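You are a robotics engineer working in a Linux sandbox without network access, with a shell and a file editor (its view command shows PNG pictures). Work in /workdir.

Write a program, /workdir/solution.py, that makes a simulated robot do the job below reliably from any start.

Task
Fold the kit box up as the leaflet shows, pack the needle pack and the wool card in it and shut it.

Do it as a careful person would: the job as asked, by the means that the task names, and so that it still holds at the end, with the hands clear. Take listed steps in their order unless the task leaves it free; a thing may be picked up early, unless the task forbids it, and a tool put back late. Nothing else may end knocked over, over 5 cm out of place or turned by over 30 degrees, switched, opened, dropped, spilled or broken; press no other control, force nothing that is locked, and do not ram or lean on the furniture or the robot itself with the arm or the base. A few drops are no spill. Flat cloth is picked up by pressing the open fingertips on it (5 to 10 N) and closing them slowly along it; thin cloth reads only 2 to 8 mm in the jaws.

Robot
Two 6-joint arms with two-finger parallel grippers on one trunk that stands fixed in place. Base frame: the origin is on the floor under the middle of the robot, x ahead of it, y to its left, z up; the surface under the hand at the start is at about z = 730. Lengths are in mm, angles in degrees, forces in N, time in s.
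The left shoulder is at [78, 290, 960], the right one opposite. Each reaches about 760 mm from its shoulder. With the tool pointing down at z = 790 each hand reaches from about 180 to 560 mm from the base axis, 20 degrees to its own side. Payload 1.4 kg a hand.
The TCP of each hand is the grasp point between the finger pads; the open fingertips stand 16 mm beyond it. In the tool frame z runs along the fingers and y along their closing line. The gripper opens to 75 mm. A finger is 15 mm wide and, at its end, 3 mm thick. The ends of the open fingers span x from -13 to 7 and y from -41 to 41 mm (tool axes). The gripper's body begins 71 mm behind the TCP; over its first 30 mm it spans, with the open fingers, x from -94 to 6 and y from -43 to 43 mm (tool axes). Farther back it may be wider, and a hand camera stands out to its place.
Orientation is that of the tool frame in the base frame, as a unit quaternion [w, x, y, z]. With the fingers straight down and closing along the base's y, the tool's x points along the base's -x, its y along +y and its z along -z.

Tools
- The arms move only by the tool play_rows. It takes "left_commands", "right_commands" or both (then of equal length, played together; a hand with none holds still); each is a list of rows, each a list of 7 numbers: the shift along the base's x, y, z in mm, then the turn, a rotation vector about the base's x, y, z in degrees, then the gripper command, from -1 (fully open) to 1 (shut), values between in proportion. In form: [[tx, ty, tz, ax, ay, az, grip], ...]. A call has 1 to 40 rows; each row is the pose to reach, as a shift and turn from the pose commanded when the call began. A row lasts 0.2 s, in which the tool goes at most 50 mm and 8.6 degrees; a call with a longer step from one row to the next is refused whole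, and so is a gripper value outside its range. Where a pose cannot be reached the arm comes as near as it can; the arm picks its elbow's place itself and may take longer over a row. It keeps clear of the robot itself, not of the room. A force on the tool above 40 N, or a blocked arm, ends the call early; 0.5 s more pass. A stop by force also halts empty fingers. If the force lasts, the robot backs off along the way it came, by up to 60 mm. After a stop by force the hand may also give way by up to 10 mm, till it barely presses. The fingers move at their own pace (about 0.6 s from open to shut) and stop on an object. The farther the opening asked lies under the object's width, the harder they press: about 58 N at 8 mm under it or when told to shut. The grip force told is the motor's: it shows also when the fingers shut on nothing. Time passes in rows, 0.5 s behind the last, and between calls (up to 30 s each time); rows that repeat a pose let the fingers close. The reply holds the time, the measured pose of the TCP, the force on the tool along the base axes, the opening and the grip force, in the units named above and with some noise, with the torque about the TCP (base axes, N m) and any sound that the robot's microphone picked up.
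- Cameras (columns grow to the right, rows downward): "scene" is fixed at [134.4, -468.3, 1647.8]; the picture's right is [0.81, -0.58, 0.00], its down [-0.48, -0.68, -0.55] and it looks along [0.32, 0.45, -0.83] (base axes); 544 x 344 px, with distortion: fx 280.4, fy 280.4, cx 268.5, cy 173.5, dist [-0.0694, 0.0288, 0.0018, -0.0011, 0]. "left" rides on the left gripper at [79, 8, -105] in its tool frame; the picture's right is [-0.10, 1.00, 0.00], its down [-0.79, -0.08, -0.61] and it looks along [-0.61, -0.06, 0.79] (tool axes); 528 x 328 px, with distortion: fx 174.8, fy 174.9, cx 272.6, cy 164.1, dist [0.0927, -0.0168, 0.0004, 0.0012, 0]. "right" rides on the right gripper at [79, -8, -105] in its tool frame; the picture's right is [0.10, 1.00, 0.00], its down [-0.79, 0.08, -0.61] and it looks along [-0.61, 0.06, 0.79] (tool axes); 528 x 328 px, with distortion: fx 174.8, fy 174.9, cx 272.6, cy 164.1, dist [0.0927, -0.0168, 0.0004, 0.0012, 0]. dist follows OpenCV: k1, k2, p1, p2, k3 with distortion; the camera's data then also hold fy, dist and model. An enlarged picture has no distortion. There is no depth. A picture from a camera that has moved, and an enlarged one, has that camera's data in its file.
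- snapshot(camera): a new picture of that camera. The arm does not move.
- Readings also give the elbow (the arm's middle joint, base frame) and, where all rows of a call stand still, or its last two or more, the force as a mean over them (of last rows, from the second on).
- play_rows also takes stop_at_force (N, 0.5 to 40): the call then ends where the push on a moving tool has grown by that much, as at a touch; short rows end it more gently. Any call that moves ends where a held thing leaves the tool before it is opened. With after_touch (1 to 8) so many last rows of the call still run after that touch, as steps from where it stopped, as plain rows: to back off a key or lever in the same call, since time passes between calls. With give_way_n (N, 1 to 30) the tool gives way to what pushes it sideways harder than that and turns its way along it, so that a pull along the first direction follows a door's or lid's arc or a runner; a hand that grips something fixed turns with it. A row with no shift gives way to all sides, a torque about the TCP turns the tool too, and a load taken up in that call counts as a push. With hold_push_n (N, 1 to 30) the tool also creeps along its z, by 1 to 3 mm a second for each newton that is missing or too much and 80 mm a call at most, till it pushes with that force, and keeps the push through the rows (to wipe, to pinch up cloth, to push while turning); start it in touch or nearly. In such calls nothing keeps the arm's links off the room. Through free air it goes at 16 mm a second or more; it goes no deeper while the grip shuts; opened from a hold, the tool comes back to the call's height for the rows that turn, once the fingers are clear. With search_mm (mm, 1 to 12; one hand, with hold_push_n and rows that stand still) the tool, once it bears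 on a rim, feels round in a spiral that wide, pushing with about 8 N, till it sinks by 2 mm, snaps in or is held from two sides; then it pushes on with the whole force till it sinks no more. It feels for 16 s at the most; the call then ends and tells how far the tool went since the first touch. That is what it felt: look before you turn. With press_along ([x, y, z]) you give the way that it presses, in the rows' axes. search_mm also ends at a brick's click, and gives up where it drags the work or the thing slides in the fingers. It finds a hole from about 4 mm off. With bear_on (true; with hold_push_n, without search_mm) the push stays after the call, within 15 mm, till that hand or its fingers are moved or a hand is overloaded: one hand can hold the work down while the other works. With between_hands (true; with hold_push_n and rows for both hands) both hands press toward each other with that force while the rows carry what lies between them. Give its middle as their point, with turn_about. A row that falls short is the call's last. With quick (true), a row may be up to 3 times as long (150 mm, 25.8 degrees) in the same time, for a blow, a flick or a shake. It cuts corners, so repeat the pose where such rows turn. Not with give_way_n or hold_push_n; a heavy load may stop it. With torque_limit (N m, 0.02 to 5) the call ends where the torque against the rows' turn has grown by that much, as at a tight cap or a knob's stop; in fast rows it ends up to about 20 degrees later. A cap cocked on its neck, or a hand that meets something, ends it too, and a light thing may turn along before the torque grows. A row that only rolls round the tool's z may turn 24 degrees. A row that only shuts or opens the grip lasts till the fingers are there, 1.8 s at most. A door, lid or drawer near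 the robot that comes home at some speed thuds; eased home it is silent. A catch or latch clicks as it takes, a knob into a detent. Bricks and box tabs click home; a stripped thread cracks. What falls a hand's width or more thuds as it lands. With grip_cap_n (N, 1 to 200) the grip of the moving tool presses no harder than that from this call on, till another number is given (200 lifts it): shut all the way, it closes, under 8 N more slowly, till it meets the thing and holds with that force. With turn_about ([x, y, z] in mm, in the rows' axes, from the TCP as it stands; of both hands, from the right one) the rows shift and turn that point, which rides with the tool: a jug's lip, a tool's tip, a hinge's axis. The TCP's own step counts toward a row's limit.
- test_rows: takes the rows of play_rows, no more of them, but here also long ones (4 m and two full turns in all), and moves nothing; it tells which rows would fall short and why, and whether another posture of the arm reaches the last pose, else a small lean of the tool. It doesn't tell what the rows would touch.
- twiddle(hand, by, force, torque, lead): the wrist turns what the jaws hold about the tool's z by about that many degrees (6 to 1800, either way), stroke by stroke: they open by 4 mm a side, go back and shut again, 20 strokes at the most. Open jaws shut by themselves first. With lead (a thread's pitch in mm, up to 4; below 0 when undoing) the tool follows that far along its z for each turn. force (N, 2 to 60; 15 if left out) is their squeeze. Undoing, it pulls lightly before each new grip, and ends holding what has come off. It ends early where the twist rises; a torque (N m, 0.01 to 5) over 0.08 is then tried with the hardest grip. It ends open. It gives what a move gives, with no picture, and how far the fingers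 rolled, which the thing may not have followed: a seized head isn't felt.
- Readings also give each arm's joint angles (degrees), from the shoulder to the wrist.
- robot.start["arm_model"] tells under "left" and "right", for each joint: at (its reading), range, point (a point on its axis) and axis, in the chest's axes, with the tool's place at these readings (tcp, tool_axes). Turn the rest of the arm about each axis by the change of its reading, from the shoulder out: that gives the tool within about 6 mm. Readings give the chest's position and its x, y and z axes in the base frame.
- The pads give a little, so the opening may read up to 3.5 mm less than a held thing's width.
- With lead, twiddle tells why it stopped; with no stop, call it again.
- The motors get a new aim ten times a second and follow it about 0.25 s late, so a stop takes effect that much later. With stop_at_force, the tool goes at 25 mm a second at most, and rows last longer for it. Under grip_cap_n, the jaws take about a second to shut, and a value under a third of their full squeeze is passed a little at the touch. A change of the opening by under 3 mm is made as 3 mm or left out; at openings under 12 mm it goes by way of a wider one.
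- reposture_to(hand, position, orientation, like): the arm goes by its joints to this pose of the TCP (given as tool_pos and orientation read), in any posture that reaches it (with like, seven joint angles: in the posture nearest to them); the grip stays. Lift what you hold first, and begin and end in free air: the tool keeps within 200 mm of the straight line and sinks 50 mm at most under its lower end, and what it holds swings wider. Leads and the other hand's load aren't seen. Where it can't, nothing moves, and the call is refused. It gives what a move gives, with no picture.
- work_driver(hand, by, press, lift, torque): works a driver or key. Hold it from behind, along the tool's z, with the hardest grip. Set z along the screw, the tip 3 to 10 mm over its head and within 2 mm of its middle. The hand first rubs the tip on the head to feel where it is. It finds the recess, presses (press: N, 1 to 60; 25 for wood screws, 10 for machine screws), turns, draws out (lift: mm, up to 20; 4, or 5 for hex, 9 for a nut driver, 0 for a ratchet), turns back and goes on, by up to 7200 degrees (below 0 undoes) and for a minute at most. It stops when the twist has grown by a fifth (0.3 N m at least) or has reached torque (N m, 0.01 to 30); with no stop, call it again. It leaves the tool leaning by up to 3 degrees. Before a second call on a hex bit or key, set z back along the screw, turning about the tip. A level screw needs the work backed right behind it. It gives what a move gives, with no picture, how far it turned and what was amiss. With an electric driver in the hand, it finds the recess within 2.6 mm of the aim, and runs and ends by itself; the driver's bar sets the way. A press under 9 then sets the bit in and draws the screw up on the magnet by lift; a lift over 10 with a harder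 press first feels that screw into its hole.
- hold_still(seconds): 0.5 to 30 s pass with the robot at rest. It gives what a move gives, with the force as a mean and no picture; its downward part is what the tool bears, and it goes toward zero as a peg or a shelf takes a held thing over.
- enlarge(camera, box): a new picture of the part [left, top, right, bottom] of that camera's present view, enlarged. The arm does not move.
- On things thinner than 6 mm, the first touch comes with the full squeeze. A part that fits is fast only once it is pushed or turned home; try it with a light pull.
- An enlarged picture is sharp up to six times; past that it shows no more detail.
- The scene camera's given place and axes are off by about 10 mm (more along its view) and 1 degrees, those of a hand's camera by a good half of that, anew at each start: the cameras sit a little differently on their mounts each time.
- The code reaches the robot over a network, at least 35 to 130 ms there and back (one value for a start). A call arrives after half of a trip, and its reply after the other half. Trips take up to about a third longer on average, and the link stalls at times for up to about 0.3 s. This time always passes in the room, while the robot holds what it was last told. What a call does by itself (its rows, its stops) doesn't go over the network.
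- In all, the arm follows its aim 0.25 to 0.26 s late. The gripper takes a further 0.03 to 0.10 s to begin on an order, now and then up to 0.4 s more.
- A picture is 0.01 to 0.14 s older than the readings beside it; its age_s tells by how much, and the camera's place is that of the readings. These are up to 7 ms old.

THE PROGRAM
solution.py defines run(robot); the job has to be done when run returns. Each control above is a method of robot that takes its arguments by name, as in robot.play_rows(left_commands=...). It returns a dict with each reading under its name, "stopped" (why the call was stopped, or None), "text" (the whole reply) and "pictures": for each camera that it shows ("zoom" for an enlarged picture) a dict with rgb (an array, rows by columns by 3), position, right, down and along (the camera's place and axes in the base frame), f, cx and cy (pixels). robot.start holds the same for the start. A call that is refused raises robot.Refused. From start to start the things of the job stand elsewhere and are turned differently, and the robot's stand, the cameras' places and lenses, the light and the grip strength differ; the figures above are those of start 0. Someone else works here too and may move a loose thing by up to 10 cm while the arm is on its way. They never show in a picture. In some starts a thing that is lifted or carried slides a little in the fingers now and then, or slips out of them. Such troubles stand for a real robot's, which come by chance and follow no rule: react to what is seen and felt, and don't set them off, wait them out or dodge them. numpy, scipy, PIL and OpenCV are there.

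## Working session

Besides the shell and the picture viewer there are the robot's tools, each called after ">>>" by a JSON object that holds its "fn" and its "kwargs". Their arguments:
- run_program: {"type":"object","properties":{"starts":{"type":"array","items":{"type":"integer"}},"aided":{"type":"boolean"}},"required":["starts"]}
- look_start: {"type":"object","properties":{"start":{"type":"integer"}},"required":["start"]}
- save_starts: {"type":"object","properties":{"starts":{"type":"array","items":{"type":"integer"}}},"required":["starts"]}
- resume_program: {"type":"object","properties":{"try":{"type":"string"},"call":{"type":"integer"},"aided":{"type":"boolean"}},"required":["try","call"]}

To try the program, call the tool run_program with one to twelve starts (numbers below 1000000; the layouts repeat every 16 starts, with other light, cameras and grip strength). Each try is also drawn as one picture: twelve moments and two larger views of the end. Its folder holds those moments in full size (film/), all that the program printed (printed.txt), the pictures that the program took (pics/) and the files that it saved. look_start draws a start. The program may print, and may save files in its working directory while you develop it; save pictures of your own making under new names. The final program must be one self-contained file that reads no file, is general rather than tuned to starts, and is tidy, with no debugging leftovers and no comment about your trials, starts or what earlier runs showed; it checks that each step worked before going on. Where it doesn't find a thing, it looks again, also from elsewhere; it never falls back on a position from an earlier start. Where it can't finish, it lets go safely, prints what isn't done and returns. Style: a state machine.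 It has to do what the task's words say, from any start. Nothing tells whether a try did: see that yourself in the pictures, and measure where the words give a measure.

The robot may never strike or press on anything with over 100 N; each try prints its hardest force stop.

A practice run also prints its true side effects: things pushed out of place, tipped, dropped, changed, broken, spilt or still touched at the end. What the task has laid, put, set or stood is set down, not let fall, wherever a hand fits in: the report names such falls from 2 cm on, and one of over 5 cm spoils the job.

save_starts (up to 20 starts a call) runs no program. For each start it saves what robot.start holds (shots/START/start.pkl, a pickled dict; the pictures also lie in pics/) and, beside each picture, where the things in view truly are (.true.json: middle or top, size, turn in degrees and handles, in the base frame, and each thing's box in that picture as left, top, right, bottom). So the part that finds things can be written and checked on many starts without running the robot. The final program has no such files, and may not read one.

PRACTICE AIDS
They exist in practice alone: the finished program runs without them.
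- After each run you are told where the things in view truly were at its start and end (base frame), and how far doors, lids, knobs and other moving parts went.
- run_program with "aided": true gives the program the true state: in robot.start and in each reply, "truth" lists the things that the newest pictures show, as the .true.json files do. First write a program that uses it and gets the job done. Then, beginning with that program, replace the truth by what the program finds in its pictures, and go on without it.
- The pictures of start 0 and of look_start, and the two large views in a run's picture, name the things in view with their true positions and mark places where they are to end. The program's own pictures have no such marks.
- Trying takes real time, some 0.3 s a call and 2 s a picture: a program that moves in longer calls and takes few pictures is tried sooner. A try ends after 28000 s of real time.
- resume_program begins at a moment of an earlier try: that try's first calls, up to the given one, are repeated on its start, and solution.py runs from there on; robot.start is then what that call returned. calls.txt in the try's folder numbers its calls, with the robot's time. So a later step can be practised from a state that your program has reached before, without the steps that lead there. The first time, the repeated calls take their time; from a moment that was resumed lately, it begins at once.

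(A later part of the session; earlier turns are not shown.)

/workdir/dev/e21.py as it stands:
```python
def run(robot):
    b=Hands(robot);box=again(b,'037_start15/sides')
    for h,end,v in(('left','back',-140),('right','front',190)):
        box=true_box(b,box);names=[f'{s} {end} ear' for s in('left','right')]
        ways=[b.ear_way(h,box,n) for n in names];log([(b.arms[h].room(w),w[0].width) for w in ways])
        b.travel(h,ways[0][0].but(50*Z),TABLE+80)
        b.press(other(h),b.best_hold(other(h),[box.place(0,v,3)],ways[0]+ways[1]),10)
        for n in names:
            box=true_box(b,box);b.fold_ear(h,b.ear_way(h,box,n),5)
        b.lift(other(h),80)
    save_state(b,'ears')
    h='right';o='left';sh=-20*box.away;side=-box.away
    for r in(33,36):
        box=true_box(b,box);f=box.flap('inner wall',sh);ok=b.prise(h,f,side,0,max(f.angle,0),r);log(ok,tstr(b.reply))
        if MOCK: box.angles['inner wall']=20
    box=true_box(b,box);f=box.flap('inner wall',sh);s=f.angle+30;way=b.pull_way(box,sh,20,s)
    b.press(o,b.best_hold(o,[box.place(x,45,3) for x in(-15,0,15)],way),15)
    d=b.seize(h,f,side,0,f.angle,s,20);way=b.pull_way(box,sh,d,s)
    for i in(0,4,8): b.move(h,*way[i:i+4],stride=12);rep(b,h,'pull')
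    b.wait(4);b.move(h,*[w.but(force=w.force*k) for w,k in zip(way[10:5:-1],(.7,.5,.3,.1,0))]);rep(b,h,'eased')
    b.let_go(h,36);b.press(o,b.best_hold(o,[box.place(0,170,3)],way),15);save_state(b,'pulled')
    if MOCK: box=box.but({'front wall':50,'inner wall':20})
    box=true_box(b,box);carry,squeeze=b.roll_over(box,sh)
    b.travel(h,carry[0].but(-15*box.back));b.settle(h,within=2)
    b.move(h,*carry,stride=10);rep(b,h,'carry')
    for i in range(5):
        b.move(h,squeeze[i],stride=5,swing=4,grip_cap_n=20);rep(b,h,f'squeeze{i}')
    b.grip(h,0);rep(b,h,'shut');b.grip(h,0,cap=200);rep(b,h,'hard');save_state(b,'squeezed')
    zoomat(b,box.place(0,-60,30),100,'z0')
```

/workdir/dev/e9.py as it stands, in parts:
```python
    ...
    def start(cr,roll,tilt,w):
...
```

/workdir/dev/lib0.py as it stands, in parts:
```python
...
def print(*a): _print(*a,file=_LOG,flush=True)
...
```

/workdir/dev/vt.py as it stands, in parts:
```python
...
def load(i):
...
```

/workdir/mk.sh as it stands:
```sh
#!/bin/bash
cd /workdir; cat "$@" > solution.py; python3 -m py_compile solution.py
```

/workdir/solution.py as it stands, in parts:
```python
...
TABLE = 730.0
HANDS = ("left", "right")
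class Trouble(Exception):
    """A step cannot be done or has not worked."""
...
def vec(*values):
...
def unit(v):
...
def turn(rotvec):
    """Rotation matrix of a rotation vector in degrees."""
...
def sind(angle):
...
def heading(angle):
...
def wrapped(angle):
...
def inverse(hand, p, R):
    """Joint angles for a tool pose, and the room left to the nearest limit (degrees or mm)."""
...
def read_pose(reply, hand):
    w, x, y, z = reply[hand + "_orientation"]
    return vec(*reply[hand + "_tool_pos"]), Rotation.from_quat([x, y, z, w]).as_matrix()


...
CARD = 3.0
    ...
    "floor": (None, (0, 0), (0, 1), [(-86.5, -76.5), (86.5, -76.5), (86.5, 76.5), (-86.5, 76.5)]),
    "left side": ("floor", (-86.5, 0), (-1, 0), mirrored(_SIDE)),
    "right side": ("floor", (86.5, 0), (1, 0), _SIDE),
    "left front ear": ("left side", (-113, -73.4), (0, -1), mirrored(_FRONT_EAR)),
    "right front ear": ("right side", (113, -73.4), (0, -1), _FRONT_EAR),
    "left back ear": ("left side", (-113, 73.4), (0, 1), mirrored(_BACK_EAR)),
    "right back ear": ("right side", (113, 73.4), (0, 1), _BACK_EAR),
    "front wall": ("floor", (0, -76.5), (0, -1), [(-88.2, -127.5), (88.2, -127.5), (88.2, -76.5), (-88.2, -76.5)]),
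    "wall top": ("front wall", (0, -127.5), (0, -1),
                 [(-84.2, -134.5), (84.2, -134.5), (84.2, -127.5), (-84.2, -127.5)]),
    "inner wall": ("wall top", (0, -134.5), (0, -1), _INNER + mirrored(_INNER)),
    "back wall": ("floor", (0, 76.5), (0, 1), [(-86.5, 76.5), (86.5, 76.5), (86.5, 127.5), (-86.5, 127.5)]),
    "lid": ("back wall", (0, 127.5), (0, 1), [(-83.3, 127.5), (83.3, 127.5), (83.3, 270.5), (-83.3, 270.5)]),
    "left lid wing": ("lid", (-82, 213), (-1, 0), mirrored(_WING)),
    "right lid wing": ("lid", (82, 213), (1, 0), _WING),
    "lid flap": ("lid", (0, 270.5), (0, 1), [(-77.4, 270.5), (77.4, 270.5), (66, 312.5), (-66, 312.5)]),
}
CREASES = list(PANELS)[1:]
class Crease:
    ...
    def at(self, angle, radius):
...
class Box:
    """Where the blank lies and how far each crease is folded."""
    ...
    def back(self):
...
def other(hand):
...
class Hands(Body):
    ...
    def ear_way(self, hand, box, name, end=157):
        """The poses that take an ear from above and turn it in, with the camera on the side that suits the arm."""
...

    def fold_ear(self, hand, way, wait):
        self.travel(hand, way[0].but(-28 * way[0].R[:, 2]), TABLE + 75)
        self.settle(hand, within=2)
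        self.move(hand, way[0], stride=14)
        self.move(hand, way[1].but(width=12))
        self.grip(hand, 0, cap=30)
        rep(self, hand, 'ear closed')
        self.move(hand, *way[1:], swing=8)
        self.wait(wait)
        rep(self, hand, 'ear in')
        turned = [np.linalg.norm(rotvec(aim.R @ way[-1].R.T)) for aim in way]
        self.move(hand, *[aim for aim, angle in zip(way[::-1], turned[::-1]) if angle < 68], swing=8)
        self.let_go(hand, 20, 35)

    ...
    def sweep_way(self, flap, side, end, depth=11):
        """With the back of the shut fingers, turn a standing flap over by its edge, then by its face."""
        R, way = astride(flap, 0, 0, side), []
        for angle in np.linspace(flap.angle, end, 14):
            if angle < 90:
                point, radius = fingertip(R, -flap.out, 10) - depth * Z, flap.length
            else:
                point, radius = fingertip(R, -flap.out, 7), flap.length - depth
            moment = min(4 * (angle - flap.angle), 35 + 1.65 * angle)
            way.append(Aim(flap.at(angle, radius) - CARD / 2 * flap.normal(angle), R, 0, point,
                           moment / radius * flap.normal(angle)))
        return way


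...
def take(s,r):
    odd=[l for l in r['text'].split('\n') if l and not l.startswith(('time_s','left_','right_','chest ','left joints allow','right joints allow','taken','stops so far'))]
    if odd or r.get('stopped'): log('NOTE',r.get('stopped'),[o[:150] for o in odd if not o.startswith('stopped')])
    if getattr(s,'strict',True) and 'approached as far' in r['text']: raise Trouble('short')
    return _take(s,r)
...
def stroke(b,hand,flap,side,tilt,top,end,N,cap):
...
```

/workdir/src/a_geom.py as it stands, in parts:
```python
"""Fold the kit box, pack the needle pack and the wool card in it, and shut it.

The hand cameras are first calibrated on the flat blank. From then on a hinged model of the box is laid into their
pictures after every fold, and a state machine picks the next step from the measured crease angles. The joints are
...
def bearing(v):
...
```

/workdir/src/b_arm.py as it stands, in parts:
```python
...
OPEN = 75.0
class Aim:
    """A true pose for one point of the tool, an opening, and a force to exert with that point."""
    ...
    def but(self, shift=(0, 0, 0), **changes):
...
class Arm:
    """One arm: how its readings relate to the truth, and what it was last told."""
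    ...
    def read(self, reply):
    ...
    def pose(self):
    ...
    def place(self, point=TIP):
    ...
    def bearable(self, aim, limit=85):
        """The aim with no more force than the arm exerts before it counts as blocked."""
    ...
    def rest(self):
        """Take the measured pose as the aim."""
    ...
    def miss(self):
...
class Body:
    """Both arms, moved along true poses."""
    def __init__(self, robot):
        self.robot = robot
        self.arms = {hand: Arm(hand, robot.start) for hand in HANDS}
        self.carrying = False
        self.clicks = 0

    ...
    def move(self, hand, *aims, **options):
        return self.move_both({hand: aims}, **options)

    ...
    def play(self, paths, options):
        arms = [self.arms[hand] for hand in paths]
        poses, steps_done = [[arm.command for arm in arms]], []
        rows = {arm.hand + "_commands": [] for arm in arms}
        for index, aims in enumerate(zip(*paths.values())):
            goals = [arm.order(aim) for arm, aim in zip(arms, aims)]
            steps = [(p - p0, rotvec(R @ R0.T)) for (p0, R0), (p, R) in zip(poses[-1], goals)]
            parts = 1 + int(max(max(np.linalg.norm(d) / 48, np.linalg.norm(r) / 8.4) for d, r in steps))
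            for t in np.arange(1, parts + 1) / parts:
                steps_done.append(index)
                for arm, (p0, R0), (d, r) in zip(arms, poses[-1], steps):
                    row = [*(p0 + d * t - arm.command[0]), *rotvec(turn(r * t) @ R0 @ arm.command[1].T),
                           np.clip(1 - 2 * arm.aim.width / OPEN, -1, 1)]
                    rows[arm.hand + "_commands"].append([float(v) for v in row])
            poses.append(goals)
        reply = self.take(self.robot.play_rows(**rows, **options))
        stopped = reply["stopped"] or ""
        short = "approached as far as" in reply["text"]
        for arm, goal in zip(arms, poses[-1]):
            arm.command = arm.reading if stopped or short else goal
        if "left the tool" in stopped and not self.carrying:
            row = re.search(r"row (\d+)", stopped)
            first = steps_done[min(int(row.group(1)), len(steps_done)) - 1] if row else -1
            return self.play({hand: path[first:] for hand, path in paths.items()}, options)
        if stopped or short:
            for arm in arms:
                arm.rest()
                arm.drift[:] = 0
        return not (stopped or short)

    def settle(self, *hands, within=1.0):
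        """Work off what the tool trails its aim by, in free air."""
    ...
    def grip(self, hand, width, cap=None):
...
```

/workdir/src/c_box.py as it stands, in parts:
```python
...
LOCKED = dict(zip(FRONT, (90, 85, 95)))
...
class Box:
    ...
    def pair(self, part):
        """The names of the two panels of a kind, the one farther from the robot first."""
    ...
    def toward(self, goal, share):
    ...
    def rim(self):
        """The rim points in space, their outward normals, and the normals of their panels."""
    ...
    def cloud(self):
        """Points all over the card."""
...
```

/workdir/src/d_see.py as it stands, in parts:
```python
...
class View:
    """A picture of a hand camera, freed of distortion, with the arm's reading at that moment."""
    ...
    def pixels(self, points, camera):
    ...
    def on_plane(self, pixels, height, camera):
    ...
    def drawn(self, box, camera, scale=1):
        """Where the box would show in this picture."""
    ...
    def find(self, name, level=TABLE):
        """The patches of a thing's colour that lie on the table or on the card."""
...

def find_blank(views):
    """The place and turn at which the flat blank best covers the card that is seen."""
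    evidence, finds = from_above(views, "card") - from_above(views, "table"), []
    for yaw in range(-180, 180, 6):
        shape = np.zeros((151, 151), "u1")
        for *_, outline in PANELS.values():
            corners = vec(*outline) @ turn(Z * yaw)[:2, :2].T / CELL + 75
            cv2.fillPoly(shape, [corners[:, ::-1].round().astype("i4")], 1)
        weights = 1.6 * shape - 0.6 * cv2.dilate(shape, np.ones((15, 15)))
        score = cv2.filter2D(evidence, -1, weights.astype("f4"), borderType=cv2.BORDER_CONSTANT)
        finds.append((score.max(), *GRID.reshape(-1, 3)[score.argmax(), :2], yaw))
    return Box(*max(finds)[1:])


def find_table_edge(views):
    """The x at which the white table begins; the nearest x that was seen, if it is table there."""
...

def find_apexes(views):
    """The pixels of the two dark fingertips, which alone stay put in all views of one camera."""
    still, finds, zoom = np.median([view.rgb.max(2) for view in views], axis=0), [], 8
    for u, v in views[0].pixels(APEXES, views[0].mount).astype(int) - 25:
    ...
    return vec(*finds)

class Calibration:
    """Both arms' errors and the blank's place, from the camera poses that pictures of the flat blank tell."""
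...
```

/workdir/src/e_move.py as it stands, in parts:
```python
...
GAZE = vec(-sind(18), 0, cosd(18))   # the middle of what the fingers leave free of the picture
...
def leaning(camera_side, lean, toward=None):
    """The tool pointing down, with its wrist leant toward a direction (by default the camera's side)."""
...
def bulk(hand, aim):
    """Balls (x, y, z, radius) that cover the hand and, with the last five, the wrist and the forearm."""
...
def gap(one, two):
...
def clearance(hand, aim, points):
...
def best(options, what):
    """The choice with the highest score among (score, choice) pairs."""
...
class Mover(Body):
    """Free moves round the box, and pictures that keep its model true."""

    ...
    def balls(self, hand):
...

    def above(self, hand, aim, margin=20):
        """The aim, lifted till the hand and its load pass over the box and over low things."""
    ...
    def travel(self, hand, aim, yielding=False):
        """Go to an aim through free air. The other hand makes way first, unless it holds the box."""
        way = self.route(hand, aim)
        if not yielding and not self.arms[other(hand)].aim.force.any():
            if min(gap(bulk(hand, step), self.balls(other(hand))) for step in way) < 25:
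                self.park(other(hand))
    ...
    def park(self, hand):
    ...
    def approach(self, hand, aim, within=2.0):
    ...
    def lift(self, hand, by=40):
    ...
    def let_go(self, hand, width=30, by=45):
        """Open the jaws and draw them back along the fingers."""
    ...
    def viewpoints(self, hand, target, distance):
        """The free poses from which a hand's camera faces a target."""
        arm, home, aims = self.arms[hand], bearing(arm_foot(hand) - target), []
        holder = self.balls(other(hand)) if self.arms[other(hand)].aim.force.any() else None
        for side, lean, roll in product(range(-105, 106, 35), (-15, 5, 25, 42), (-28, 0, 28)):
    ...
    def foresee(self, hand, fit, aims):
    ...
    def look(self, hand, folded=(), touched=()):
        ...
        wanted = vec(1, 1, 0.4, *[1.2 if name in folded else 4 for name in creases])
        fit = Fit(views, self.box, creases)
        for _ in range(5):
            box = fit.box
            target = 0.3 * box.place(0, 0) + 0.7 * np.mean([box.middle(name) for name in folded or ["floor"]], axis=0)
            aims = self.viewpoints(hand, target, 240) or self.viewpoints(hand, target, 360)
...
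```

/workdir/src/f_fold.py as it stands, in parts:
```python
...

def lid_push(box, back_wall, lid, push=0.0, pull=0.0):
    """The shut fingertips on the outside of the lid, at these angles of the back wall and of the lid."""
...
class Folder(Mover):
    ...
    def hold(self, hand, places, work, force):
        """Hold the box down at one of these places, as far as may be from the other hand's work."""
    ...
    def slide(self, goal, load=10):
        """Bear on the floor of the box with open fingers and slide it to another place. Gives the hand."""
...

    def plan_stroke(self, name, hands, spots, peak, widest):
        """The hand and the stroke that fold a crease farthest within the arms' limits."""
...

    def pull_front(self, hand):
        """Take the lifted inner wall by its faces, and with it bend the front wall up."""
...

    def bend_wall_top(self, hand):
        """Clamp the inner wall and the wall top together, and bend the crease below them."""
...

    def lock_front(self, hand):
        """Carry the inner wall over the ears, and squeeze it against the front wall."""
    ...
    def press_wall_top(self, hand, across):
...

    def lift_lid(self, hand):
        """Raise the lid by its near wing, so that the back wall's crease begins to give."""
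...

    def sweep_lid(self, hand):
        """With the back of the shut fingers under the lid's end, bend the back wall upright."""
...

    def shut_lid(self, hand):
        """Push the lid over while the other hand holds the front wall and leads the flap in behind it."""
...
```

```bash
cd /workdir && sed -i 's/        self.carrying = False/        self.carrying = []   # tool points that cover what a hand carries/' src/b_arm.py && python3 - <<'E'
s=open('/workdir/src/e_move.py').read()
s=s.replace('''        if not yielding and not self.arms[other(hand)].aim.force.any():
''','''        if not yielding and not self.holding(other(hand)):
''')
s=s.replace("if self.arms[other(hand)].aim.force.any() else None","if self.holding(other(hand)) else None")
s=s.replace('''    def above(self''','''    def holding(self, hand):
        return self.arms[hand].aim.force.any()

    def above(self''')
s=s.replace('''        fit = Fit(views, self.box, creases)
        for _''','''        fit = Fit(views, self.box, creases)
        if not self.holding(other(hand)):
            self.park(other(hand))
        for _''')
open('/workdir/src/e_move.py','w').write(s)
E
cat > src/g_job.py <<'E'


# ---------------------------------------------------------------- the job

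LOOKOUTS = [(300, 180), (330, 430), (420, 120), (450, 350)]   # x, and y toward the hand's own side
SLOTS = {"wool card": -19, "needle pack": 36}                  # from the floor's middle toward the back wall
WORK_X = 410

# state: what it achieves, how often it may run, and the creases that it works on
STATES = {
    "find_blank": ("finding the blank", 4, []),
    "calibrate": ("calibrating the arms on the blank", 4, []),
    "find_things": ("finding the needle pack and the wool card", 3, []),
    "sides": ("folding the sides up", 24, ["left side", "right side"]),
    "ears": ("folding the ears in", 10, [name for name in CREASES if name.endswith("ear")]),
    "front_wall": ("folding the front wall up", 14, ["front wall", "inner wall"]),
    "wall_top": ("folding the wall top over", 5, ["front wall", "inner wall"]),
    "inner_wall": ("locking the inner wall", 8, ["front wall", "inner wall"]),
    "lid_creases": ("folding the wings and the flap of the lid", 32, ["left lid wing", "right lid wing", "lid flap"]),
    "back_wall": ("folding the back wall up", 10, ["back wall", "lid"]),
    "pack": ("packing the box", 10, ["back wall"]),
    "shut": ("shutting the lid", 7, ["back wall", "lid"]),
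}


class Job(Folder):
    """The state machine. A state does one step, measures the result, and names the state to go on with."""

    def __init__(self, robot):
        super().__init__(robot)
        self.state, self.visits, self.shaken = "find_blank", Counter(), False
        self.calibration, self.patches = None, {name: [] for name in THINGS}
        self.loose, self.packed = {}, set()
        self.tops_bent = 0

    def run(self):
        while self.state and self.visits[self.state] < STATES[self.state][1]:
            self.visits[self.state] += 1
            try:
                if self.shaken and STATES[self.state][2]:
                    self.look(self.front_hand if "front wall" in STATES[self.state][2] else self.lid_hand,
                              STATES[self.state][2])
                self.shaken = False
                self.state = getattr(self, self.state)()
            except (Trouble, self.robot.Refused) as trouble:
                print(f"While {STATES[self.state][0]}: {trouble}.")
                self.shaken = True
                self.stand_clear()
        self.stand_clear()
        if self.state:
            print("Not done:", ", ".join(STATES[state][0] for state in list(STATES)[list(STATES).index(self.state):]))
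        else:
            print("The box is folded, packed and shut.")

    def stand_clear(self):
        """Let go of the card, and take both hands out of the way."""
        for hand in HANDS:
            arm = self.arms[hand]
            try:
                if self.box and clearance(hand, Aim(*arm.pose(), arm.width, np.zeros(3)), self.box.cloud) < 10:
                    arm.rest()
                    self.let_go(hand, min(arm.width + 15, OPEN), 50)
                self.park(hand)
            except (Trouble, self.robot.Refused) as trouble:
                print(f"While standing clear: {trouble}.")

    @property
    def lid_hand(self):
        return "left" if self.box.back[1] > 0 else "right"

    @property
    def front_hand(self):
        return other(self.lid_hand)

    def angle(self, name):
        return self.box.angles[name]

    def survey_picture(self, hand, aim):
        self.travel(hand, aim)
        view = self.picture(hand)
        for name in THINGS:
            self.patches[name].append(view)
        return view

    def find_blank(self):
        self.box, views = None, []
        for x, y in LOOKOUTS:
            for hand, sign in zip(HANDS, (1, -1)):
                views.append(self.survey_picture(hand, Aim(vec(x, sign * y, 970), leaning(-X, 10), OPEN)))
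            self.calibration = Calibration(self.arms, find_blank(views))
            if sum(self.calibration.add(view) for view in views):
                self.calibration.solve()
                self.box = self.calibration.box
                self.table_edge, self.far_limit = find_table_edge(views), self.box.cloud[:, 0].max() + 25
                return "calibrate"
        raise Trouble("the blank is not in sight")

    def calibration_poses(self, hand, count):
        """Poses that show much of the blank and differ as much as they can in their joint angles."""
        aims = [aim for along, distance in product((-90, 50, 190), (250, 330))
                for aim in self.viewpoints(hand, self.box.place(0, along), distance)]
        aims = [aim for aim, (_, shown) in zip(aims, self.foresee(hand, Fit([], self.box), aims)) if shown > 170]
        if len(aims) < count:
            raise Trouble("the blank cannot be seen from enough sides")
        joints = vec(*[self.arms[hand].joints(aim)[0] for aim in aims])
        joints /= joints.std(0)
        chosen = [np.argmin(np.linalg.norm(joints - joints.mean(0), axis=1))]
        while len(chosen) < count:
            chosen.append(np.argmax(cdist(joints, joints[chosen]).min(1)))
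        return [aims[i] for i in chosen[:1] + sorted(chosen[1:], key=lambda i: joints[i, 5])]

    def calibrate(self):
        calibration, views = self.calibration, []
        for hand in HANDS:
            self.park(other(hand))
            for index, aim in enumerate(self.calibration_poses(hand, 9)):
                views.append(self.survey_picture(hand, aim))
                if calibration.add(views[-1]) and index < 2:
                    calibration.solve()
            calibration.apexes[hand] = views[-1], find_apexes(views[-9:])
        misses = calibration.solve()
        self.box = calibration.box
        good = Counter(view.arm.hand for (view, _, _), miss in zip(calibration.sightings, misses) if miss < 4)
        if min(good[hand] for hand in HANDS) < max(6, 0.4 * len(misses) - 1):
            return "find_blank"
        self.table_edge, self.far_limit = find_table_edge(views), self.box.cloud[:, 0].max() + 25
        return "find_things"

    def find_things(self):
        for name, views in self.patches.items():
            patches = [patch for view in views for patch in view.find(name) if patch.whole or patch.cut]
            patches.sort(key=lambda patch: (not patch.whole, -patch.area))
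            self.locate(name, [patch.place for patch in patches[:3]])
        self.patches = {name: [] for name in THINGS}
        self.look(self.lid_hand)
        return "sides"

    def overlook(self, spot):
        """A picture of a spot on the table, from as nearly above it as a hand gets."""
        hand = "left" if spot[1] > 0 else "right"
        aims = self.viewpoints(hand, spot, 260) or self.viewpoints(hand, spot * (0.8, 0.9, 1), 330)
        self.travel(hand, best([(-(aim.R @ GAZE)[2], aim) for aim in aims], "look at the table"))
        return self.picture(hand)

    def locate(self, name, hints):
        """Find a loose thing: first at the places hinted at, then all along the table."""
        for spot in [*hints, *[vec(x, y, TABLE) for x in (450, 560, 330) for y in (250, -250, 450, -450, 50)]]:
            for _ in range(3):
                patches = [patch for patch in self.overlook(spot).find(name) if patch.whole or patch.cut]
                if not patches:
                    break
                patch = max(patches, key=lambda patch: (patch.whole, patch.area))
                if patch.whole:
                    self.loose[name] = patch
                    return patch
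                spot = patch.place
        raise Trouble(f"the {name} is not in sight")

    def arrange(self, along):
        """Slide the box to where the hands work best, as far as the table and the loose things allow."""
        box = self.box
        nearest = self.table_edge + 105
        ideal = Box(max(min(WORK_X, self.far_limit - 140), nearest), along * np.sign(box.back[1]),
                    0 if box.back[1] > 0 else 180, box.angles)
        things = vec(*[(*(patch.place + t * heading(patch.heading))[:2], THINGS[name][1] / 2)
                       for name, patch in self.loose.items() for t in np.linspace(-0.4, 0.4, 5) * THINGS[name][0]])
        card = Box(0, 0, 0, box.angles).rim[0][:, :2]

        def space(at):
            local = (things[:, :2] - (at.x, at.y)) @ turn(Z * at.yaw)[:2, :2]
            return np.min(cdist(local, card) - things[:, 2:])

        def cost(at):
            return (abs(at.y - ideal.y) + 3 * abs(at.x - ideal.x) + 6 * abs(wrapped(at.yaw - ideal.yaw))
                    + 6 * max(0, 35 - space(at)) + 10 * max(0, nearest - at.x))

        goals = [Box(ideal.x + dx, ideal.y + dy, ideal.yaw + turned, box.angles)
                 for dx, dy, turned in product((0, -15, -30), range(-250, 251, 10), (0, -8, 8, -16, 16))]
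        for goal in sorted(goals, key=cost):
            if cost(goal) > cost(box) - 70:
                return False
            if all(space(box.toward(goal, share)) > min(12, space(box) - 1) for share in np.linspace(0, 1, 9)):
                self.look(self.slide(goal))
                return True
        return False

    def sides(self):
        low = [name for name in self.box.pair("side") if self.angle(name) < 85]
        if not low:
            return "ears"
        if not self.arrange(40):
            spots = [along * self.box.back for along in (-25, 0, 25)]
            self.look(self.stroke(low[0], HANDS, spots, 158 + 8 * (self.angle(low[0]) > 72)), low[:1])
        return "sides"

    def fold_ears(self, hand, names, holding_places):
        peaks = {name: 157 + 7 * (self.angle(name) > 60) for name in names}
        ways = [self.ear_way(hand, name, peaks[name]) for name in names]
        self.travel(hand, self.above(hand, ways[0][0]))
        self.hold(other(hand), holding_places, sum(ways, []), 10)
        for name in names:
            self.fold_ear(hand, name, peaks[name])
        self.lift(other(hand), 40)
        self.look(hand, names, self.box.pair("side"))

    def ears(self):
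        for hand, end, along in ((self.lid_hand, "back", -140), (self.front_hand, "front", 190)):
            names = [name for name in self.box.pair(f"{end} ear") if self.angle(name) < 84]
            if names:
                if not self.arrange(40):
                    self.fold_ears(hand, names, [self.box.place(0, along, CARD)])
                return "ears"
        return "sides" if min(map(self.angle, self.box.pair("side"))) < 80 else "front_wall"

    def front_wall(self):
        hand = self.front_hand
        if self.angle("front wall") > 35:
            return "wall_top"
        if self.angle("front wall") + self.angle("inner wall") > 18:
            self.pull_front(hand)
            self.look(hand, ["front wall", "inner wall"])
        elif not self.arrange(40):
            self.stroke("inner wall", [hand], [-20 * self.box.away], 160, widest=8)
            self.look(hand, ["inner wall"])
        return "front_wall"

    def wall_top(self):
        self.bend_wall_top(self.front_hand)
        self.look(self.front_hand, ["front wall", "inner wall"], ["wall top"])
        return "inner_wall" if self.angle("wall top") + self.angle("inner wall") > 42 else "wall_top"

    def inner_wall(self):
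        hand, clicks = self.front_hand, self.clicks
        if self.angle("front wall") < 78:
            self.lock_front(hand)
            self.look(hand, ["front wall"])
        if self.angle("front wall") < 78:
            self.box = self.box.but({"wall top": 50, "inner wall": 45})
            self.look(hand, ["front wall", "inner wall"], ["wall top"])
            return "inner_wall"
        for across in (0, -45, 45):
            if across == 0 or self.clicks < clicks + 2:
                self.press_wall_top(hand, across)
        self.box = self.box.but(LOCKED)
        self.look(hand, ["front wall"], [*self.box.pair("side"), *self.box.pair("back ear")])
        return "lid_creases" if self.angle("front wall") > 83 else "inner_wall"

    def lid_creases(self):
        box = self.box
        low = [name for name in box.pair("lid wing") if self.angle(name) < 86]
        if low:
            name, spots, peak = low[0], [-10 * box.back], 167
        elif self.angle("lid flap") < 62:
            name, spots, peak = "lid flap", [-15 * box.away], 128 + 6 * (self.angle("lid flap") > 54)
        else:
            return "back_wall"
        if not self.arrange(-90):
            self.look(self.stroke(name, [self.lid_hand], spots, peak), [name])
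        return "lid_creases"

    def back_wall(self):
        hand, ears = self.lid_hand, self.box.pair("back ear")
        if self.angle("back wall") > 33:
            return "pack"
        sprung = [name for name in ears if self.angle(name) < 85]
        if sprung and self.angle("back wall") < 5:
            self.fold_ears(hand, sprung, [self.box.place(0, -71, 55)])
        elif self.angle("back wall") < 8:
            self.lift_lid(hand)
            self.look(hand, ["back wall"], ["lid"])
        else:
            self.sweep_lid(hand)
            self.look(hand, ["back wall"], ["lid"])
        return "back_wall"

    def plan_transfer(self, name, patch):
        """The hand, and its poses that take a thing across its width and set it in its slot."""
        box, width, options = self.box, THINGS[name][1], []
        slot = box.place(0, SLOTS[name], CARD)
        for hand, flip, lean, roll in product(HANDS, (0, 180), (0, 10, 20, 30), (0, -8, 8, -16, 16)):
            side = heading(patch.heading + flip)
            R, raised = turn(side * roll) @ leaning(side, lean), (4 + 6 * sind(lean) + 0.6 * width * abs(sind(roll))) * Z
            pick = Aim(patch.place + raised, R, min(width + 24, OPEN))
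            put = Aim(slot + raised, turn(Z * (bearing(-box.away) - bearing(side))) @ R, width + 8)
            room = self.arms[hand].room([pick, pick.but(40 * Z), put, put.but(75 * Z)])
            if room > 2:
                space = min(clearance(hand, aim, box.standing) for aim in (pick, put, put.but(75 * Z)))
                options.append((2 * min(room, 12) + 1.5 * min(space, 4) - 0.25 * lean - abs(roll), (hand, pick, put)))
        return best(options, f"put the {name} in")

    def transfer(self, name):
        """Put a thing in its slot. Gives the hand."""
        hand, pick, put = self.plan_transfer(name, self.locate(name, [self.loose[name].place]))
        arm, (length, width, height, _) = self.arms[hand], THINGS[name]
        self.approach(hand, pick.but((height + 12) * Z))
        self.move(hand, pick, stride=12)
        self.settle(hand, within=1.5)
        if height - 6 < self.grip(hand, 0, cap=22) < width + 6:
            axis = unit(pick.R[:, 0] * (1, 1, 0))
            self.carrying = [pick.R.T @ (pick.place + t * length * axis + 6 * Z - pick.tcp) for t in (-0.5, 0, 0.5)]
            try:
                self.approach(hand, self.above(hand, put.but(width=0)), within=1.5)
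                self.move(hand, put.but(10 * Z, width=0), put.but(-2 * Z, width=0), stride=12)
            except Trouble:
                if arm.width > height - 6:
                    self.travel(hand, pick.but(width=0))
            self.carrying = []
        self.move(hand, arm.aim.but(width=min(max(arm.width, width) + 9, OPEN)))
        self.lift(hand, 60)
        return hand

    def lies_inside(self, name):
        """Whether a thing lies lengthwise on the floor of the box."""
        box = self.box
        for patch in self.overlook(box.place(0, SLOTS[name])).find(name, TABLE + CARD):
            offset = patch.place - box.place(0, SLOTS[name])
            if (abs(offset @ box.away) < 28 and abs(offset @ box.back) < 18
                    and abs(sind(patch.heading - box.yaw)) < 0.3):
                return True
        return False

    def pack(self):
        for name in SLOTS:
            if name not in self.packed:
                self.look(self.transfer(name))
                if self.lies_inside(name):
                    self.packed.add(name)
                return "pack"
        self.loose = {name: patch for name, patch in self.loose.items()}
        return "shut"

    def shut(self):
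        if self.angle("back wall") > 82 and self.angle("back wall") + self.angle("lid") > 173:
            return None
        self.shut_lid(self.lid_hand)
        self.look(self.front_hand, ["back wall", "lid"])
        return "shut"


def run(robot):
    Job(robot).run()
E
cat > src/dev.py <<'E'


# ================================================================ DEV ONLY
import pickle,os,glob,time as _time,traceback,sys as _sys
from PIL import Image
np.set_printoptions(precision=1,suppress=True,linewidth=220)
MOCK=os.getcwd().startswith('/tmp/mk')
_LOG=open('log.txt','w');_V=open('calls_log.txt','w')
def log(*a): print(*a,file=_LOG,flush=True);print(*a,file=_V,flush=True)
def vlog(*a): print(*a,file=_V,flush=True)
def things(r):
    t=r.get('truth') or [];t=t['things'] if isinstance(t,dict) else t
    return {x['name']:x for x in t}
def ab(n): return ''.join(w[0] for w in n.split())
TRUTH={}
def tstr(names=None):
    k=TRUTH.get('kit box')
    if not k: return ''
    return f"{[int(x) for x in k['centre'][:2]]} {k.get('yaw')} t{k.get('tilt')} "+' '.join(ab(n[8:])+'='+str(round(x['now'])) for n,x in sorted(TRUTH.items()) if 'now' in x and abs(x['now'])>2.5 and (names is None or n[8:] in names))
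_take=Body.take
def take(s,r):
    s.calls=getattr(s,'calls',0)+1;s.now=r.get('time_s');s.last=r
    TRUTH.update(things(r))
    odd=[l for l in r['text'].split('\n') if l and not l.startswith(('time_s','left_','right_','chest ','left joints allow','right joints allow','taken','stops so far','stopped','picture'))]
    out=_take(s,r)
    st=[f for f in traceback.extract_stack() if f.name not in('take','play','move','move_both','<listcomp>','w','grip','wait','work')];where='/'.join(f.name for f in st[-2:])+':'+str(st[-1].lineno)
    if (odd or r.get('stopped')) and 'left the tool' not in str(r.get('stopped')): log('  NOTE',where,(r.get('stopped') or '')[:90],*[o[:110] for o in odd])
    if s.box and not MOCK:
        B=turn(Z*s.box.yaw);h=[h for h in HANDS if np.linalg.norm(s.arms[h].place()[:2]-(s.box.x,s.box.y))<380 and s.arms[h].place()[2]<920]
        vlog(f'   #{s.calls}',where,*[f"{x[0]}{(s.arms[x].place(s.arms[x].aim.point)-s.box.place(0,0))@B} m{s.arms[x].miss()[0]@B} w{s.arms[x].width:.1f}" for x in h],'|',tstr())
    return out
Body.take=take
_picture=Mover.picture
def picture(s,hand):
    v=_picture(s,hand)
    if not MOCK: pickle.dump({'pic':s.last['pictures'][hand],'truth':dict(TRUTH),'hand':hand,'box':s.box and (s.box.x,s.box.y,s.box.yaw,s.box.angles),'other':s.balls(other(hand)),'arms':{h:dict(vars(a),aim=None) for h,a in s.arms.items()}},open(f'p{s.calls:04d}.pkl','wb'))
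    return v
Mover.picture=picture
def wrap(cls,name,after):
    f=getattr(cls,name)
    def w(s,*a,**k):
        c=getattr(s,'calls',0);r=f(s,*a,**k);after(s,r,c,*a,**k);return r
    setattr(cls,name,w)
def after_look(s,r,c,hand,folded=(),touched=()):
    b=s.box;k=TRUTH.get('kit box');T=lambda n:TRUTH.get('kit box '+n,{}).get('now',np.nan)
    e=f"err{vec(b.x-k['centre'][0],b.y-k['centre'][1],wrapped(b.yaw-k['yaw']))}" if k and not MOCK else ''
    log(f'  see {hand[0]} ({b.x:.0f},{b.y:.0f},{b.yaw:.0f})',e,*[f"{ab(n)}={b.angles[n]:.0f}"+(f"/{T(n):.0f}" if e else '') for n in(*folded,*touched)],f'q{FIT.share:.2f}/{FIT.count}/{len(FIT.views)}')
wrap(Mover,'look',after_look)
def keep_fit(s,*a,**k):
    global FIT;FIT=s
wrap(Fit,'refine',keep_fit)
wrap(Folder,'plan_stroke',lambda s,r,c,name,*a:log(f"  stroke {ab(name)} {r[0][0]} cam{(r[1].side@(s.box.back+s.box.away)):+.0f} tilt{r[1].tilt} roll{r[1].roll:.0f} d{r[1].foot:.0f} peak{r[1].peak:.0f} N{min(-s.arms[r[0]].bearable(x).force[2] for x in r[1].way):.0f} room{s.arms[r[0]].room([s.arms[r[0]].bearable(x) for x in r[1].way]):.0f}"))
wrap(Folder,'slide',lambda s,r,c,g:log(f'  slide {r[0]} to ({g.x:.0f},{g.y:.0f},{g.yaw:.0f})'))
for _n in('fold_ear','pull_front','bend_wall_top','lock_front','lift_lid','sweep_lid','shut_lid'): wrap(Folder,_n,lambda s,r,c,*a,_n=_n:log(' ',_n,f'#{c}-{s.calls}'))
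def after_locate(s,r,c,name,hints):
    t=TRUTH.get(name);log('  found',name,r.place[:2],round(r.heading),t and vec(*(r.place[:2]-t['centre'][:2]),(r.heading-t['yaw']+90)%180-90),f'calls {s.calls-c}')
wrap(Job,'locate',after_locate)
wrap(Job,'plan_transfer',lambda s,r,c,name,p:log('  transfer',name,r[0],r[1].R[:,2]*10))
wrap(Job,'lies_inside',lambda s,r,c,name:log('  inside',name,r,TRUTH.get(name)and(TRUTH[name]['centre'],TRUTH[name]['yaw'],TRUTH[name]['tilt'])))
_solve=Calibration.solve
def solve(s):
    m=_solve(s)
    if len(s.apexes)==2: log('  calib',len(m),m)
    return m
Calibration.solve=solve
wrap(Job,'calibrate',lambda s,r,c:log('  edge',s.table_edge,'far',round(s.far_limit),r,vec(s.box.x,s.box.y,s.box.yaw),tstr()))
def plain(o):
    if isinstance(o,(Aim,Arm,Box,View)): return ('OBJ',type(o).__name__,{k:plain(v) for k,v in vars(o).items() if k not in('frames','rim','cloud','standing','rgb','light','tint','things','table','card')})
    if isinstance(o,Patch): return ('PATCH',tuple(o))
    if type(o) is dict: return {k:plain(v) for k,v in o.items()}
    return o
def unplain(o):
    if type(o) is tuple and len(o) and isinstance(o[0],str):
        if o[0]=='PATCH': return Patch(*o[1])
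        x=globals()[o[1]].__new__(globals()[o[1]]);vars(x).update(unplain(o[2]));return x
    if type(o) is dict: return {k:unplain(v) for k,v in o.items()}
    return o
class Stop(BaseException): pass
STOP_AT=None;CHANGE=lambda s:None
def state_hook(name):
    f=getattr(Job,name)
    def w(s):
        if s.visits[name]==1: log(f'== {name} #{getattr(s,"calls",0)} t={getattr(s,"now",0)} real={_time.time()-T0:.0f}',tstr())
        if name not in('find_blank','calibrate','find_things') and not MOCK:
            pickle.dump((plain({k:v for k,v in vars(s).items() if k not in('robot','calibration','patches','last')}),dict(TRUTH)),open(f'st_{s.now:.1f}.pkl','wb'));vlog('STATE',name,s.calls,s.now)
        if name==STOP_AT: raise Stop
        try: return f(s)
        except Exception as e:
            log('  TROUBLE',repr(e),[f'{x.name}:{x.lineno}' for x in traceback.extract_tb(e.__traceback__)][1:]);raise
    setattr(Job,name,w)
for _n in STATES: state_hook(_n)
T0=_time.time()
def run(robot):
    global JOB
    JOB=job=Job(robot);TRUTH.update(things(robot.start));t=robot.start['time_s']
    if t>0:
        for f in sorted(glob.glob(f'/workdir/runs/*/st_{t:.1f}.pkl')):
            d,T=pickle.load(open(f,'rb'));d=unplain(d)
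            if np.linalg.norm(d['arms']['left'].reading[0]-robot.start['left_tool_pos'])<2: break
        else: raise RuntimeError(f'no state for {t}')
        vars(job).update(d);TRUTH.update(T);job.visits.clear();log('resumed',f)
        for h in HANDS: job.framing[h].arm=job.arms[h]
        CHANGE(job)
    try: job.run()
    except Stop: pass
    log('END',job.state,f'#{job.calls} t={job.now} real={_time.time()-T0:.0f}',tstr(),*[(TRUTH[n]['centre'],TRUTH[n]['yaw']) for n in THINGS if n in TRUTH and not MOCK])
E
cat > mock.py <<'E'
"""dry run of solution.py on an ideal arm and a drawn world in which every expectation comes true. usage: mock.py start"""
import sys,pickle,json,glob,os,numpy as np,cv2,traceback
from scipy.spatial.transform import Rotation as Ro
N=int(sys.argv[1]);os.makedirs(f'/tmp/mk{N}',exist_ok=True);os.chdir(f'/tmp/mk{N}')
G={};exec(compile(open('/workdir/solution.py').read(),'solution.py','exec'),G);globals().update({k:v for k,v in G.items() if k not in('log',)});log=G['log']
EDGE={9:160,1:190,2:200,4:190,5:190,6:200,11:205,7:255,12:245,13:230,15:255,0:300,3:300,10:310,8:330,14:295}[N]
class Robot:
    class Refused(Exception): pass
    def __init__(s):
        s.start=pickle.load(open(f'/workdir/shots/{N}/start.pkl','rb'));T={}
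        for f in glob.glob(f'/workdir/shots/{N}/pics/*.true.json'):
            t=json.load(open(f));T.update({x['name']:x for x in(t['things'] if isinstance(t,dict) else t)})
        s.box=Box(*T['kit box']['centre'][:2],T['kit box']['yaw']);s.items={n:[vec(*T[n]['centre'][:2],730),T[n]['yaw']] for n in THINGS}
        s.r=dict(s.start,text='',stopped=None);s.n=0;s.seen=set();s.held={}
        s.V={h:View(Arm(h,s.start),s.start['pictures'][h],np.zeros((0,4))) for h in HANDS}
    def warn(s,what,val):
        st=[f for f in traceback.extract_stack() if f.filename=='solution.py' and f.name not in('play','move','move_both','w','run','work')];key='/'.join(f.name for f in st[-3:])
        if (key,what) not in s.seen: s.seen.add((key,what));log('    !!',what,round(val),key,st[-1].lineno)
    def play_rows(s,left_commands=None,right_commands=None,**k):
        s.n+=1;P={h:read_pose(s.r,h) for h in HANDS};C={'left':left_commands,'right':right_commands};Q=dict(P);job=G['JOB']
        assert len(left_commands or right_commands)<=40
        free=any(f.name=='travel' for f in traceback.extract_stack())
        for i in range(len(left_commands or right_commands)):
            for h,c in C.items():
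                if c: Q[h]=(P[h][0]+c[i][:3],turn(c[i][3:6])@P[h][1]);s.r[h+'_width']=max((1-c[i][6])*37.5,2.3)
            A={h:Aim(*Q[h],s.r[h+'_width'],np.zeros(3)) for h in Q};B={h:bulk(h,A[h]) for h in Q};g=gap(B['left'],B['right'])
            if g<-5: s.warn('arms gap',g)
            for h in Q:
                if not C[h]: continue
                q,room=inverse(h,*Q[h])
                if room<-1: s.warn(h+' limit '+str(q.round()),room)
                c=B[h][15:17];d=np.hypot(np.maximum(c[:,0]-140,0),np.maximum(np.maximum(890-c[:,2],c[:,2]-930),0)).min()
                if d<80: s.warn(h+' near body',d)
                if free and job.box and 0<i<len(C[h])-4 and len(job.box.standing):
                    d=clearance(h,A[h],job.box.standing)
                    if d<-3: s.warn(h+' hits box',d)
        for h in Q:
            x,y,z,w=Ro.from_matrix(Q[h][1]).as_quat();s.r[h+'_tool_pos']=list(Q[h][0]);s.r[h+'_orientation']=[w,x,y,z]
            tip=Q[h][0]+16*Q[h][1][:,2];hd=bearing(Q[h][1][:,0])
            if h in s.held and s.r[h+'_width']>30: s.items[s.held.pop(h)]=[vec(*tip[:2],733),hd]
            for n,(p,_) in s.items.items():
                if s.r[h+'_width']<5 and np.linalg.norm(tip-p)<25 and job.state=='pack': s.held[h]=n
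            if h in s.held: s.r[h+'_width']=THINGS[s.held[h]][1]-2
        s.r['time_s']=s.r['time_s']+.5+.2*len(left_commands or right_commands)
        return dict(s.r)
    def hold_still(s,**k): return dict(s.r)
    def snapshot(s,camera):
        v=s.V[camera];p,R=read_pose(s.r,camera);cam=(p+R@v.mount[0],R@v.mount[1]);K=2
        g=v.on_plane(np.dstack(np.indices((328,528))[::-1]),730,cam);im=np.where((g[...,:1]>EDGE),vec(200,200,200),vec(70,35,30)).repeat(K,0).repeat(K,1).astype('u1')
        im[v.drawn(s.box,cam,K)]=(190,150,105)
        def poly(P,c): cv2.fillConvexPoly(im,cv2.convexHull(((v.pixels(P,cam)+.5)*K-.5).round().astype('i4')),c)
        for n,(c,a) in s.items.items():
            _,w,h,l=THINGS[n];P=c+vec(*product((-l/2,l/2),(-w/2,w/2),(0,h)))@turn(Z*a).T
            if ((P-cam[0])@cam[1][:,2]).min()>20 and s.box.angles['lid']<60: poly(P,(150,30,40) if 'wool' in n else(35,80,100))
        for k in(1,-1): poly(p+(vec((5.5,2.1,15.5),(0,0,5),(-55,0,-28),(-55,12,-28),(6,24,-48),(6,0,-70),(-90,0,-70))+(0,s.r[camera+'_width']/2,0))*(1,k,1)@R.T,(25,25,25))
        pic=dict(rgb=cv2.resize(im,(528,328),interpolation=cv2.INTER_AREA),position=cam[0],right=cam[1][:,0],down=cam[1][:,1],along=cam[1][:,2],f=v.f,cx=v.centre[0],cy=v.centre[1])
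        return dict(s.r,pictures={camera:pic})
r=Robot();_look=Mover.look
def look(s,*a,**k):
    if s.state!='find_things': r.box=s.box
    return _look(s,*a,**k)
Mover.look=look
G['find_apexes']=lambda views:views[0].pixels(APEXES,views[0].mount)
G['run'](r);print('mock ok',r.n,'calls')
E
cat > go.sh <<'E'
#!/bin/bash
# go.sh [extra python line]: build the dev program
cd /workdir; cat src/[a-g]_*.py src/dev.py > solution.py; echo "$1" >> solution.py; python3 -m py_compile solution.py
E
./go.sh; time python3 mock.py 15 2>&1 | tail -12; cat /tmp/mk15/log.txt | cut -c1-170 | head -70
```

```text
Not done: folding the sides up, folding the ears in, folding the front wall up, folding the wall top over, locking the inner wall, folding the wings and the flap of the lid, folding the back wall up, packing the box, shutting the lid
mock ok 430 calls
== find_blank #0 t=0 real=0 
== calibrate #4 t=4.6 real=1 
  calib 20 [1.  1.2 1.6 1.1 1.  0.9 0.9 1.8 0.6 0.5 0.3 1.4 0.7 1.5 0.9 1.2 1.  1.1 1.1 1.6]
  edge 260.0 far 680 find_things [443.   50.2 -23. ] 
== find_things #49 t=91.69999999999999 real=8 
  found wool card [514.8 436. ] 179 None calls 3
  found needle pack [ 490.2 -220.4] 135 None calls 3
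  see l (443,50,-23)  q1.00/174/1
== sides #59 t=114.19999999999999 real=8 
  slide l to (410,60,0)
  see l (409,59,-0)  q1.00/149/1
  stroke rs l cam+1 tilt15 roll33 d10 peak39 N11 room25
  see l (409,59,-0)  rs=17 q1.00/334/2
  stroke rs l cam+1 tilt15 roll33 d14 peak59 N11 room27
  see l (409,58,-0)  rs=29 q1.00/336/2
  stroke rs l cam+1 tilt0 roll45 d19 peak93 N12 room18
  see l (409,58,-0)  rs=50 q1.00/289/2
  stroke rs l cam+1 tilt0 roll45 d29 peak158 N12 room51
  see l (409,58,-0)  rs=91 q1.00/338/2
  stroke ls l cam+1 tilt15 roll33 d10 peak39 N21 room25
  see l (409,57,-0)  ls=17 q1.00/342/2
  stroke ls l cam+1 tilt0 roll28 d14 peak53 N22 room20
  see l (409,57,-0)  ls=25 q1.00/361/2
  stroke ls l cam+1 tilt15 roll33 d18 peak72 N22 room23
  see l (409,57,-0)  ls=37 q1.00/299/2
  stroke ls l cam+1 tilt15 roll33 d22 peak78 N25 room22
  see l (408,56,-0)  ls=41 q1.00/301/2
  stroke ls l cam+1 tilt15 roll33 d24 peak80 N25 room22
  see l (408,56,-0)  ls=42 q1.00/301/2
  stroke ls l cam+1 tilt15 roll33 d25 peak80 N25 room21
  see l (408,56,-0)  ls=42 q1.00/301/2
  stroke ls l cam+1 tilt15 roll33 d25 peak80 N25 room21
  see l (408,56,-0)  ls=43 q1.00/301/2
  stroke ls l cam+1 tilt15 roll33 d25 peak80 N25 room21
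  see l (408,56,-1)  ls=43 q1.00/302/2
  stroke ls l cam+1 tilt15 roll33 d25 peak81 N25 room21
  see l (408,55,-1)  ls=43 q1.00/300/2
  stroke ls l cam+1 tilt15 roll33 d25 peak81 N25 room21
  see l (407,55,-1)  ls=43 q1.00/300/2
  stroke ls l cam+1 tilt15 roll33 d25 peak81 N25 room21
  see l (407,55,-1)  ls=43 q1.00/299/2
  stroke ls l cam+1 tilt15 roll33 d25 peak81 N25 room21
  see l (407,55,-1)  ls=43 q1.00/299/2
  stroke ls l cam+1 tilt15 roll33 d25 peak81 N25 room21
  see l (407,54,-1)  ls=43 q1.00/297/2
  stroke ls l cam+1 tilt15 roll33 d25 peak81 N25 room21
  see l (407,54,-1)  ls=43 q1.00/297/2
  stroke ls l cam+1 tilt15 roll33 d25 peak81 N25 room21
  see l (407,54,-1)  ls=44 q1.00/298/2
  stroke ls l cam+1 tilt15 roll33 d25 peak81 N25 room21
  see l (406,54,-1)  ls=44 q1.00/298/2
  stroke ls l cam+1 tilt15 roll33 d26 peak81 N25 room21
  see l (406,53,-1)  ls=44 q1.00/298/2
  stroke ls l cam+1 tilt15 roll33 d26 peak81 N25 room21
  see l (406,53,-1)  ls=44 q1.00/298/2
  stroke ls l cam+1 tilt15 roll33 d26 peak81 N25 room21
  see l (406,53,-1)  ls=44 q1.00/300/2
END sides #523 t=672.0000000000015 real=33 
real	0m33.432s
user	0m32.373s
sys	0m1.208s
```

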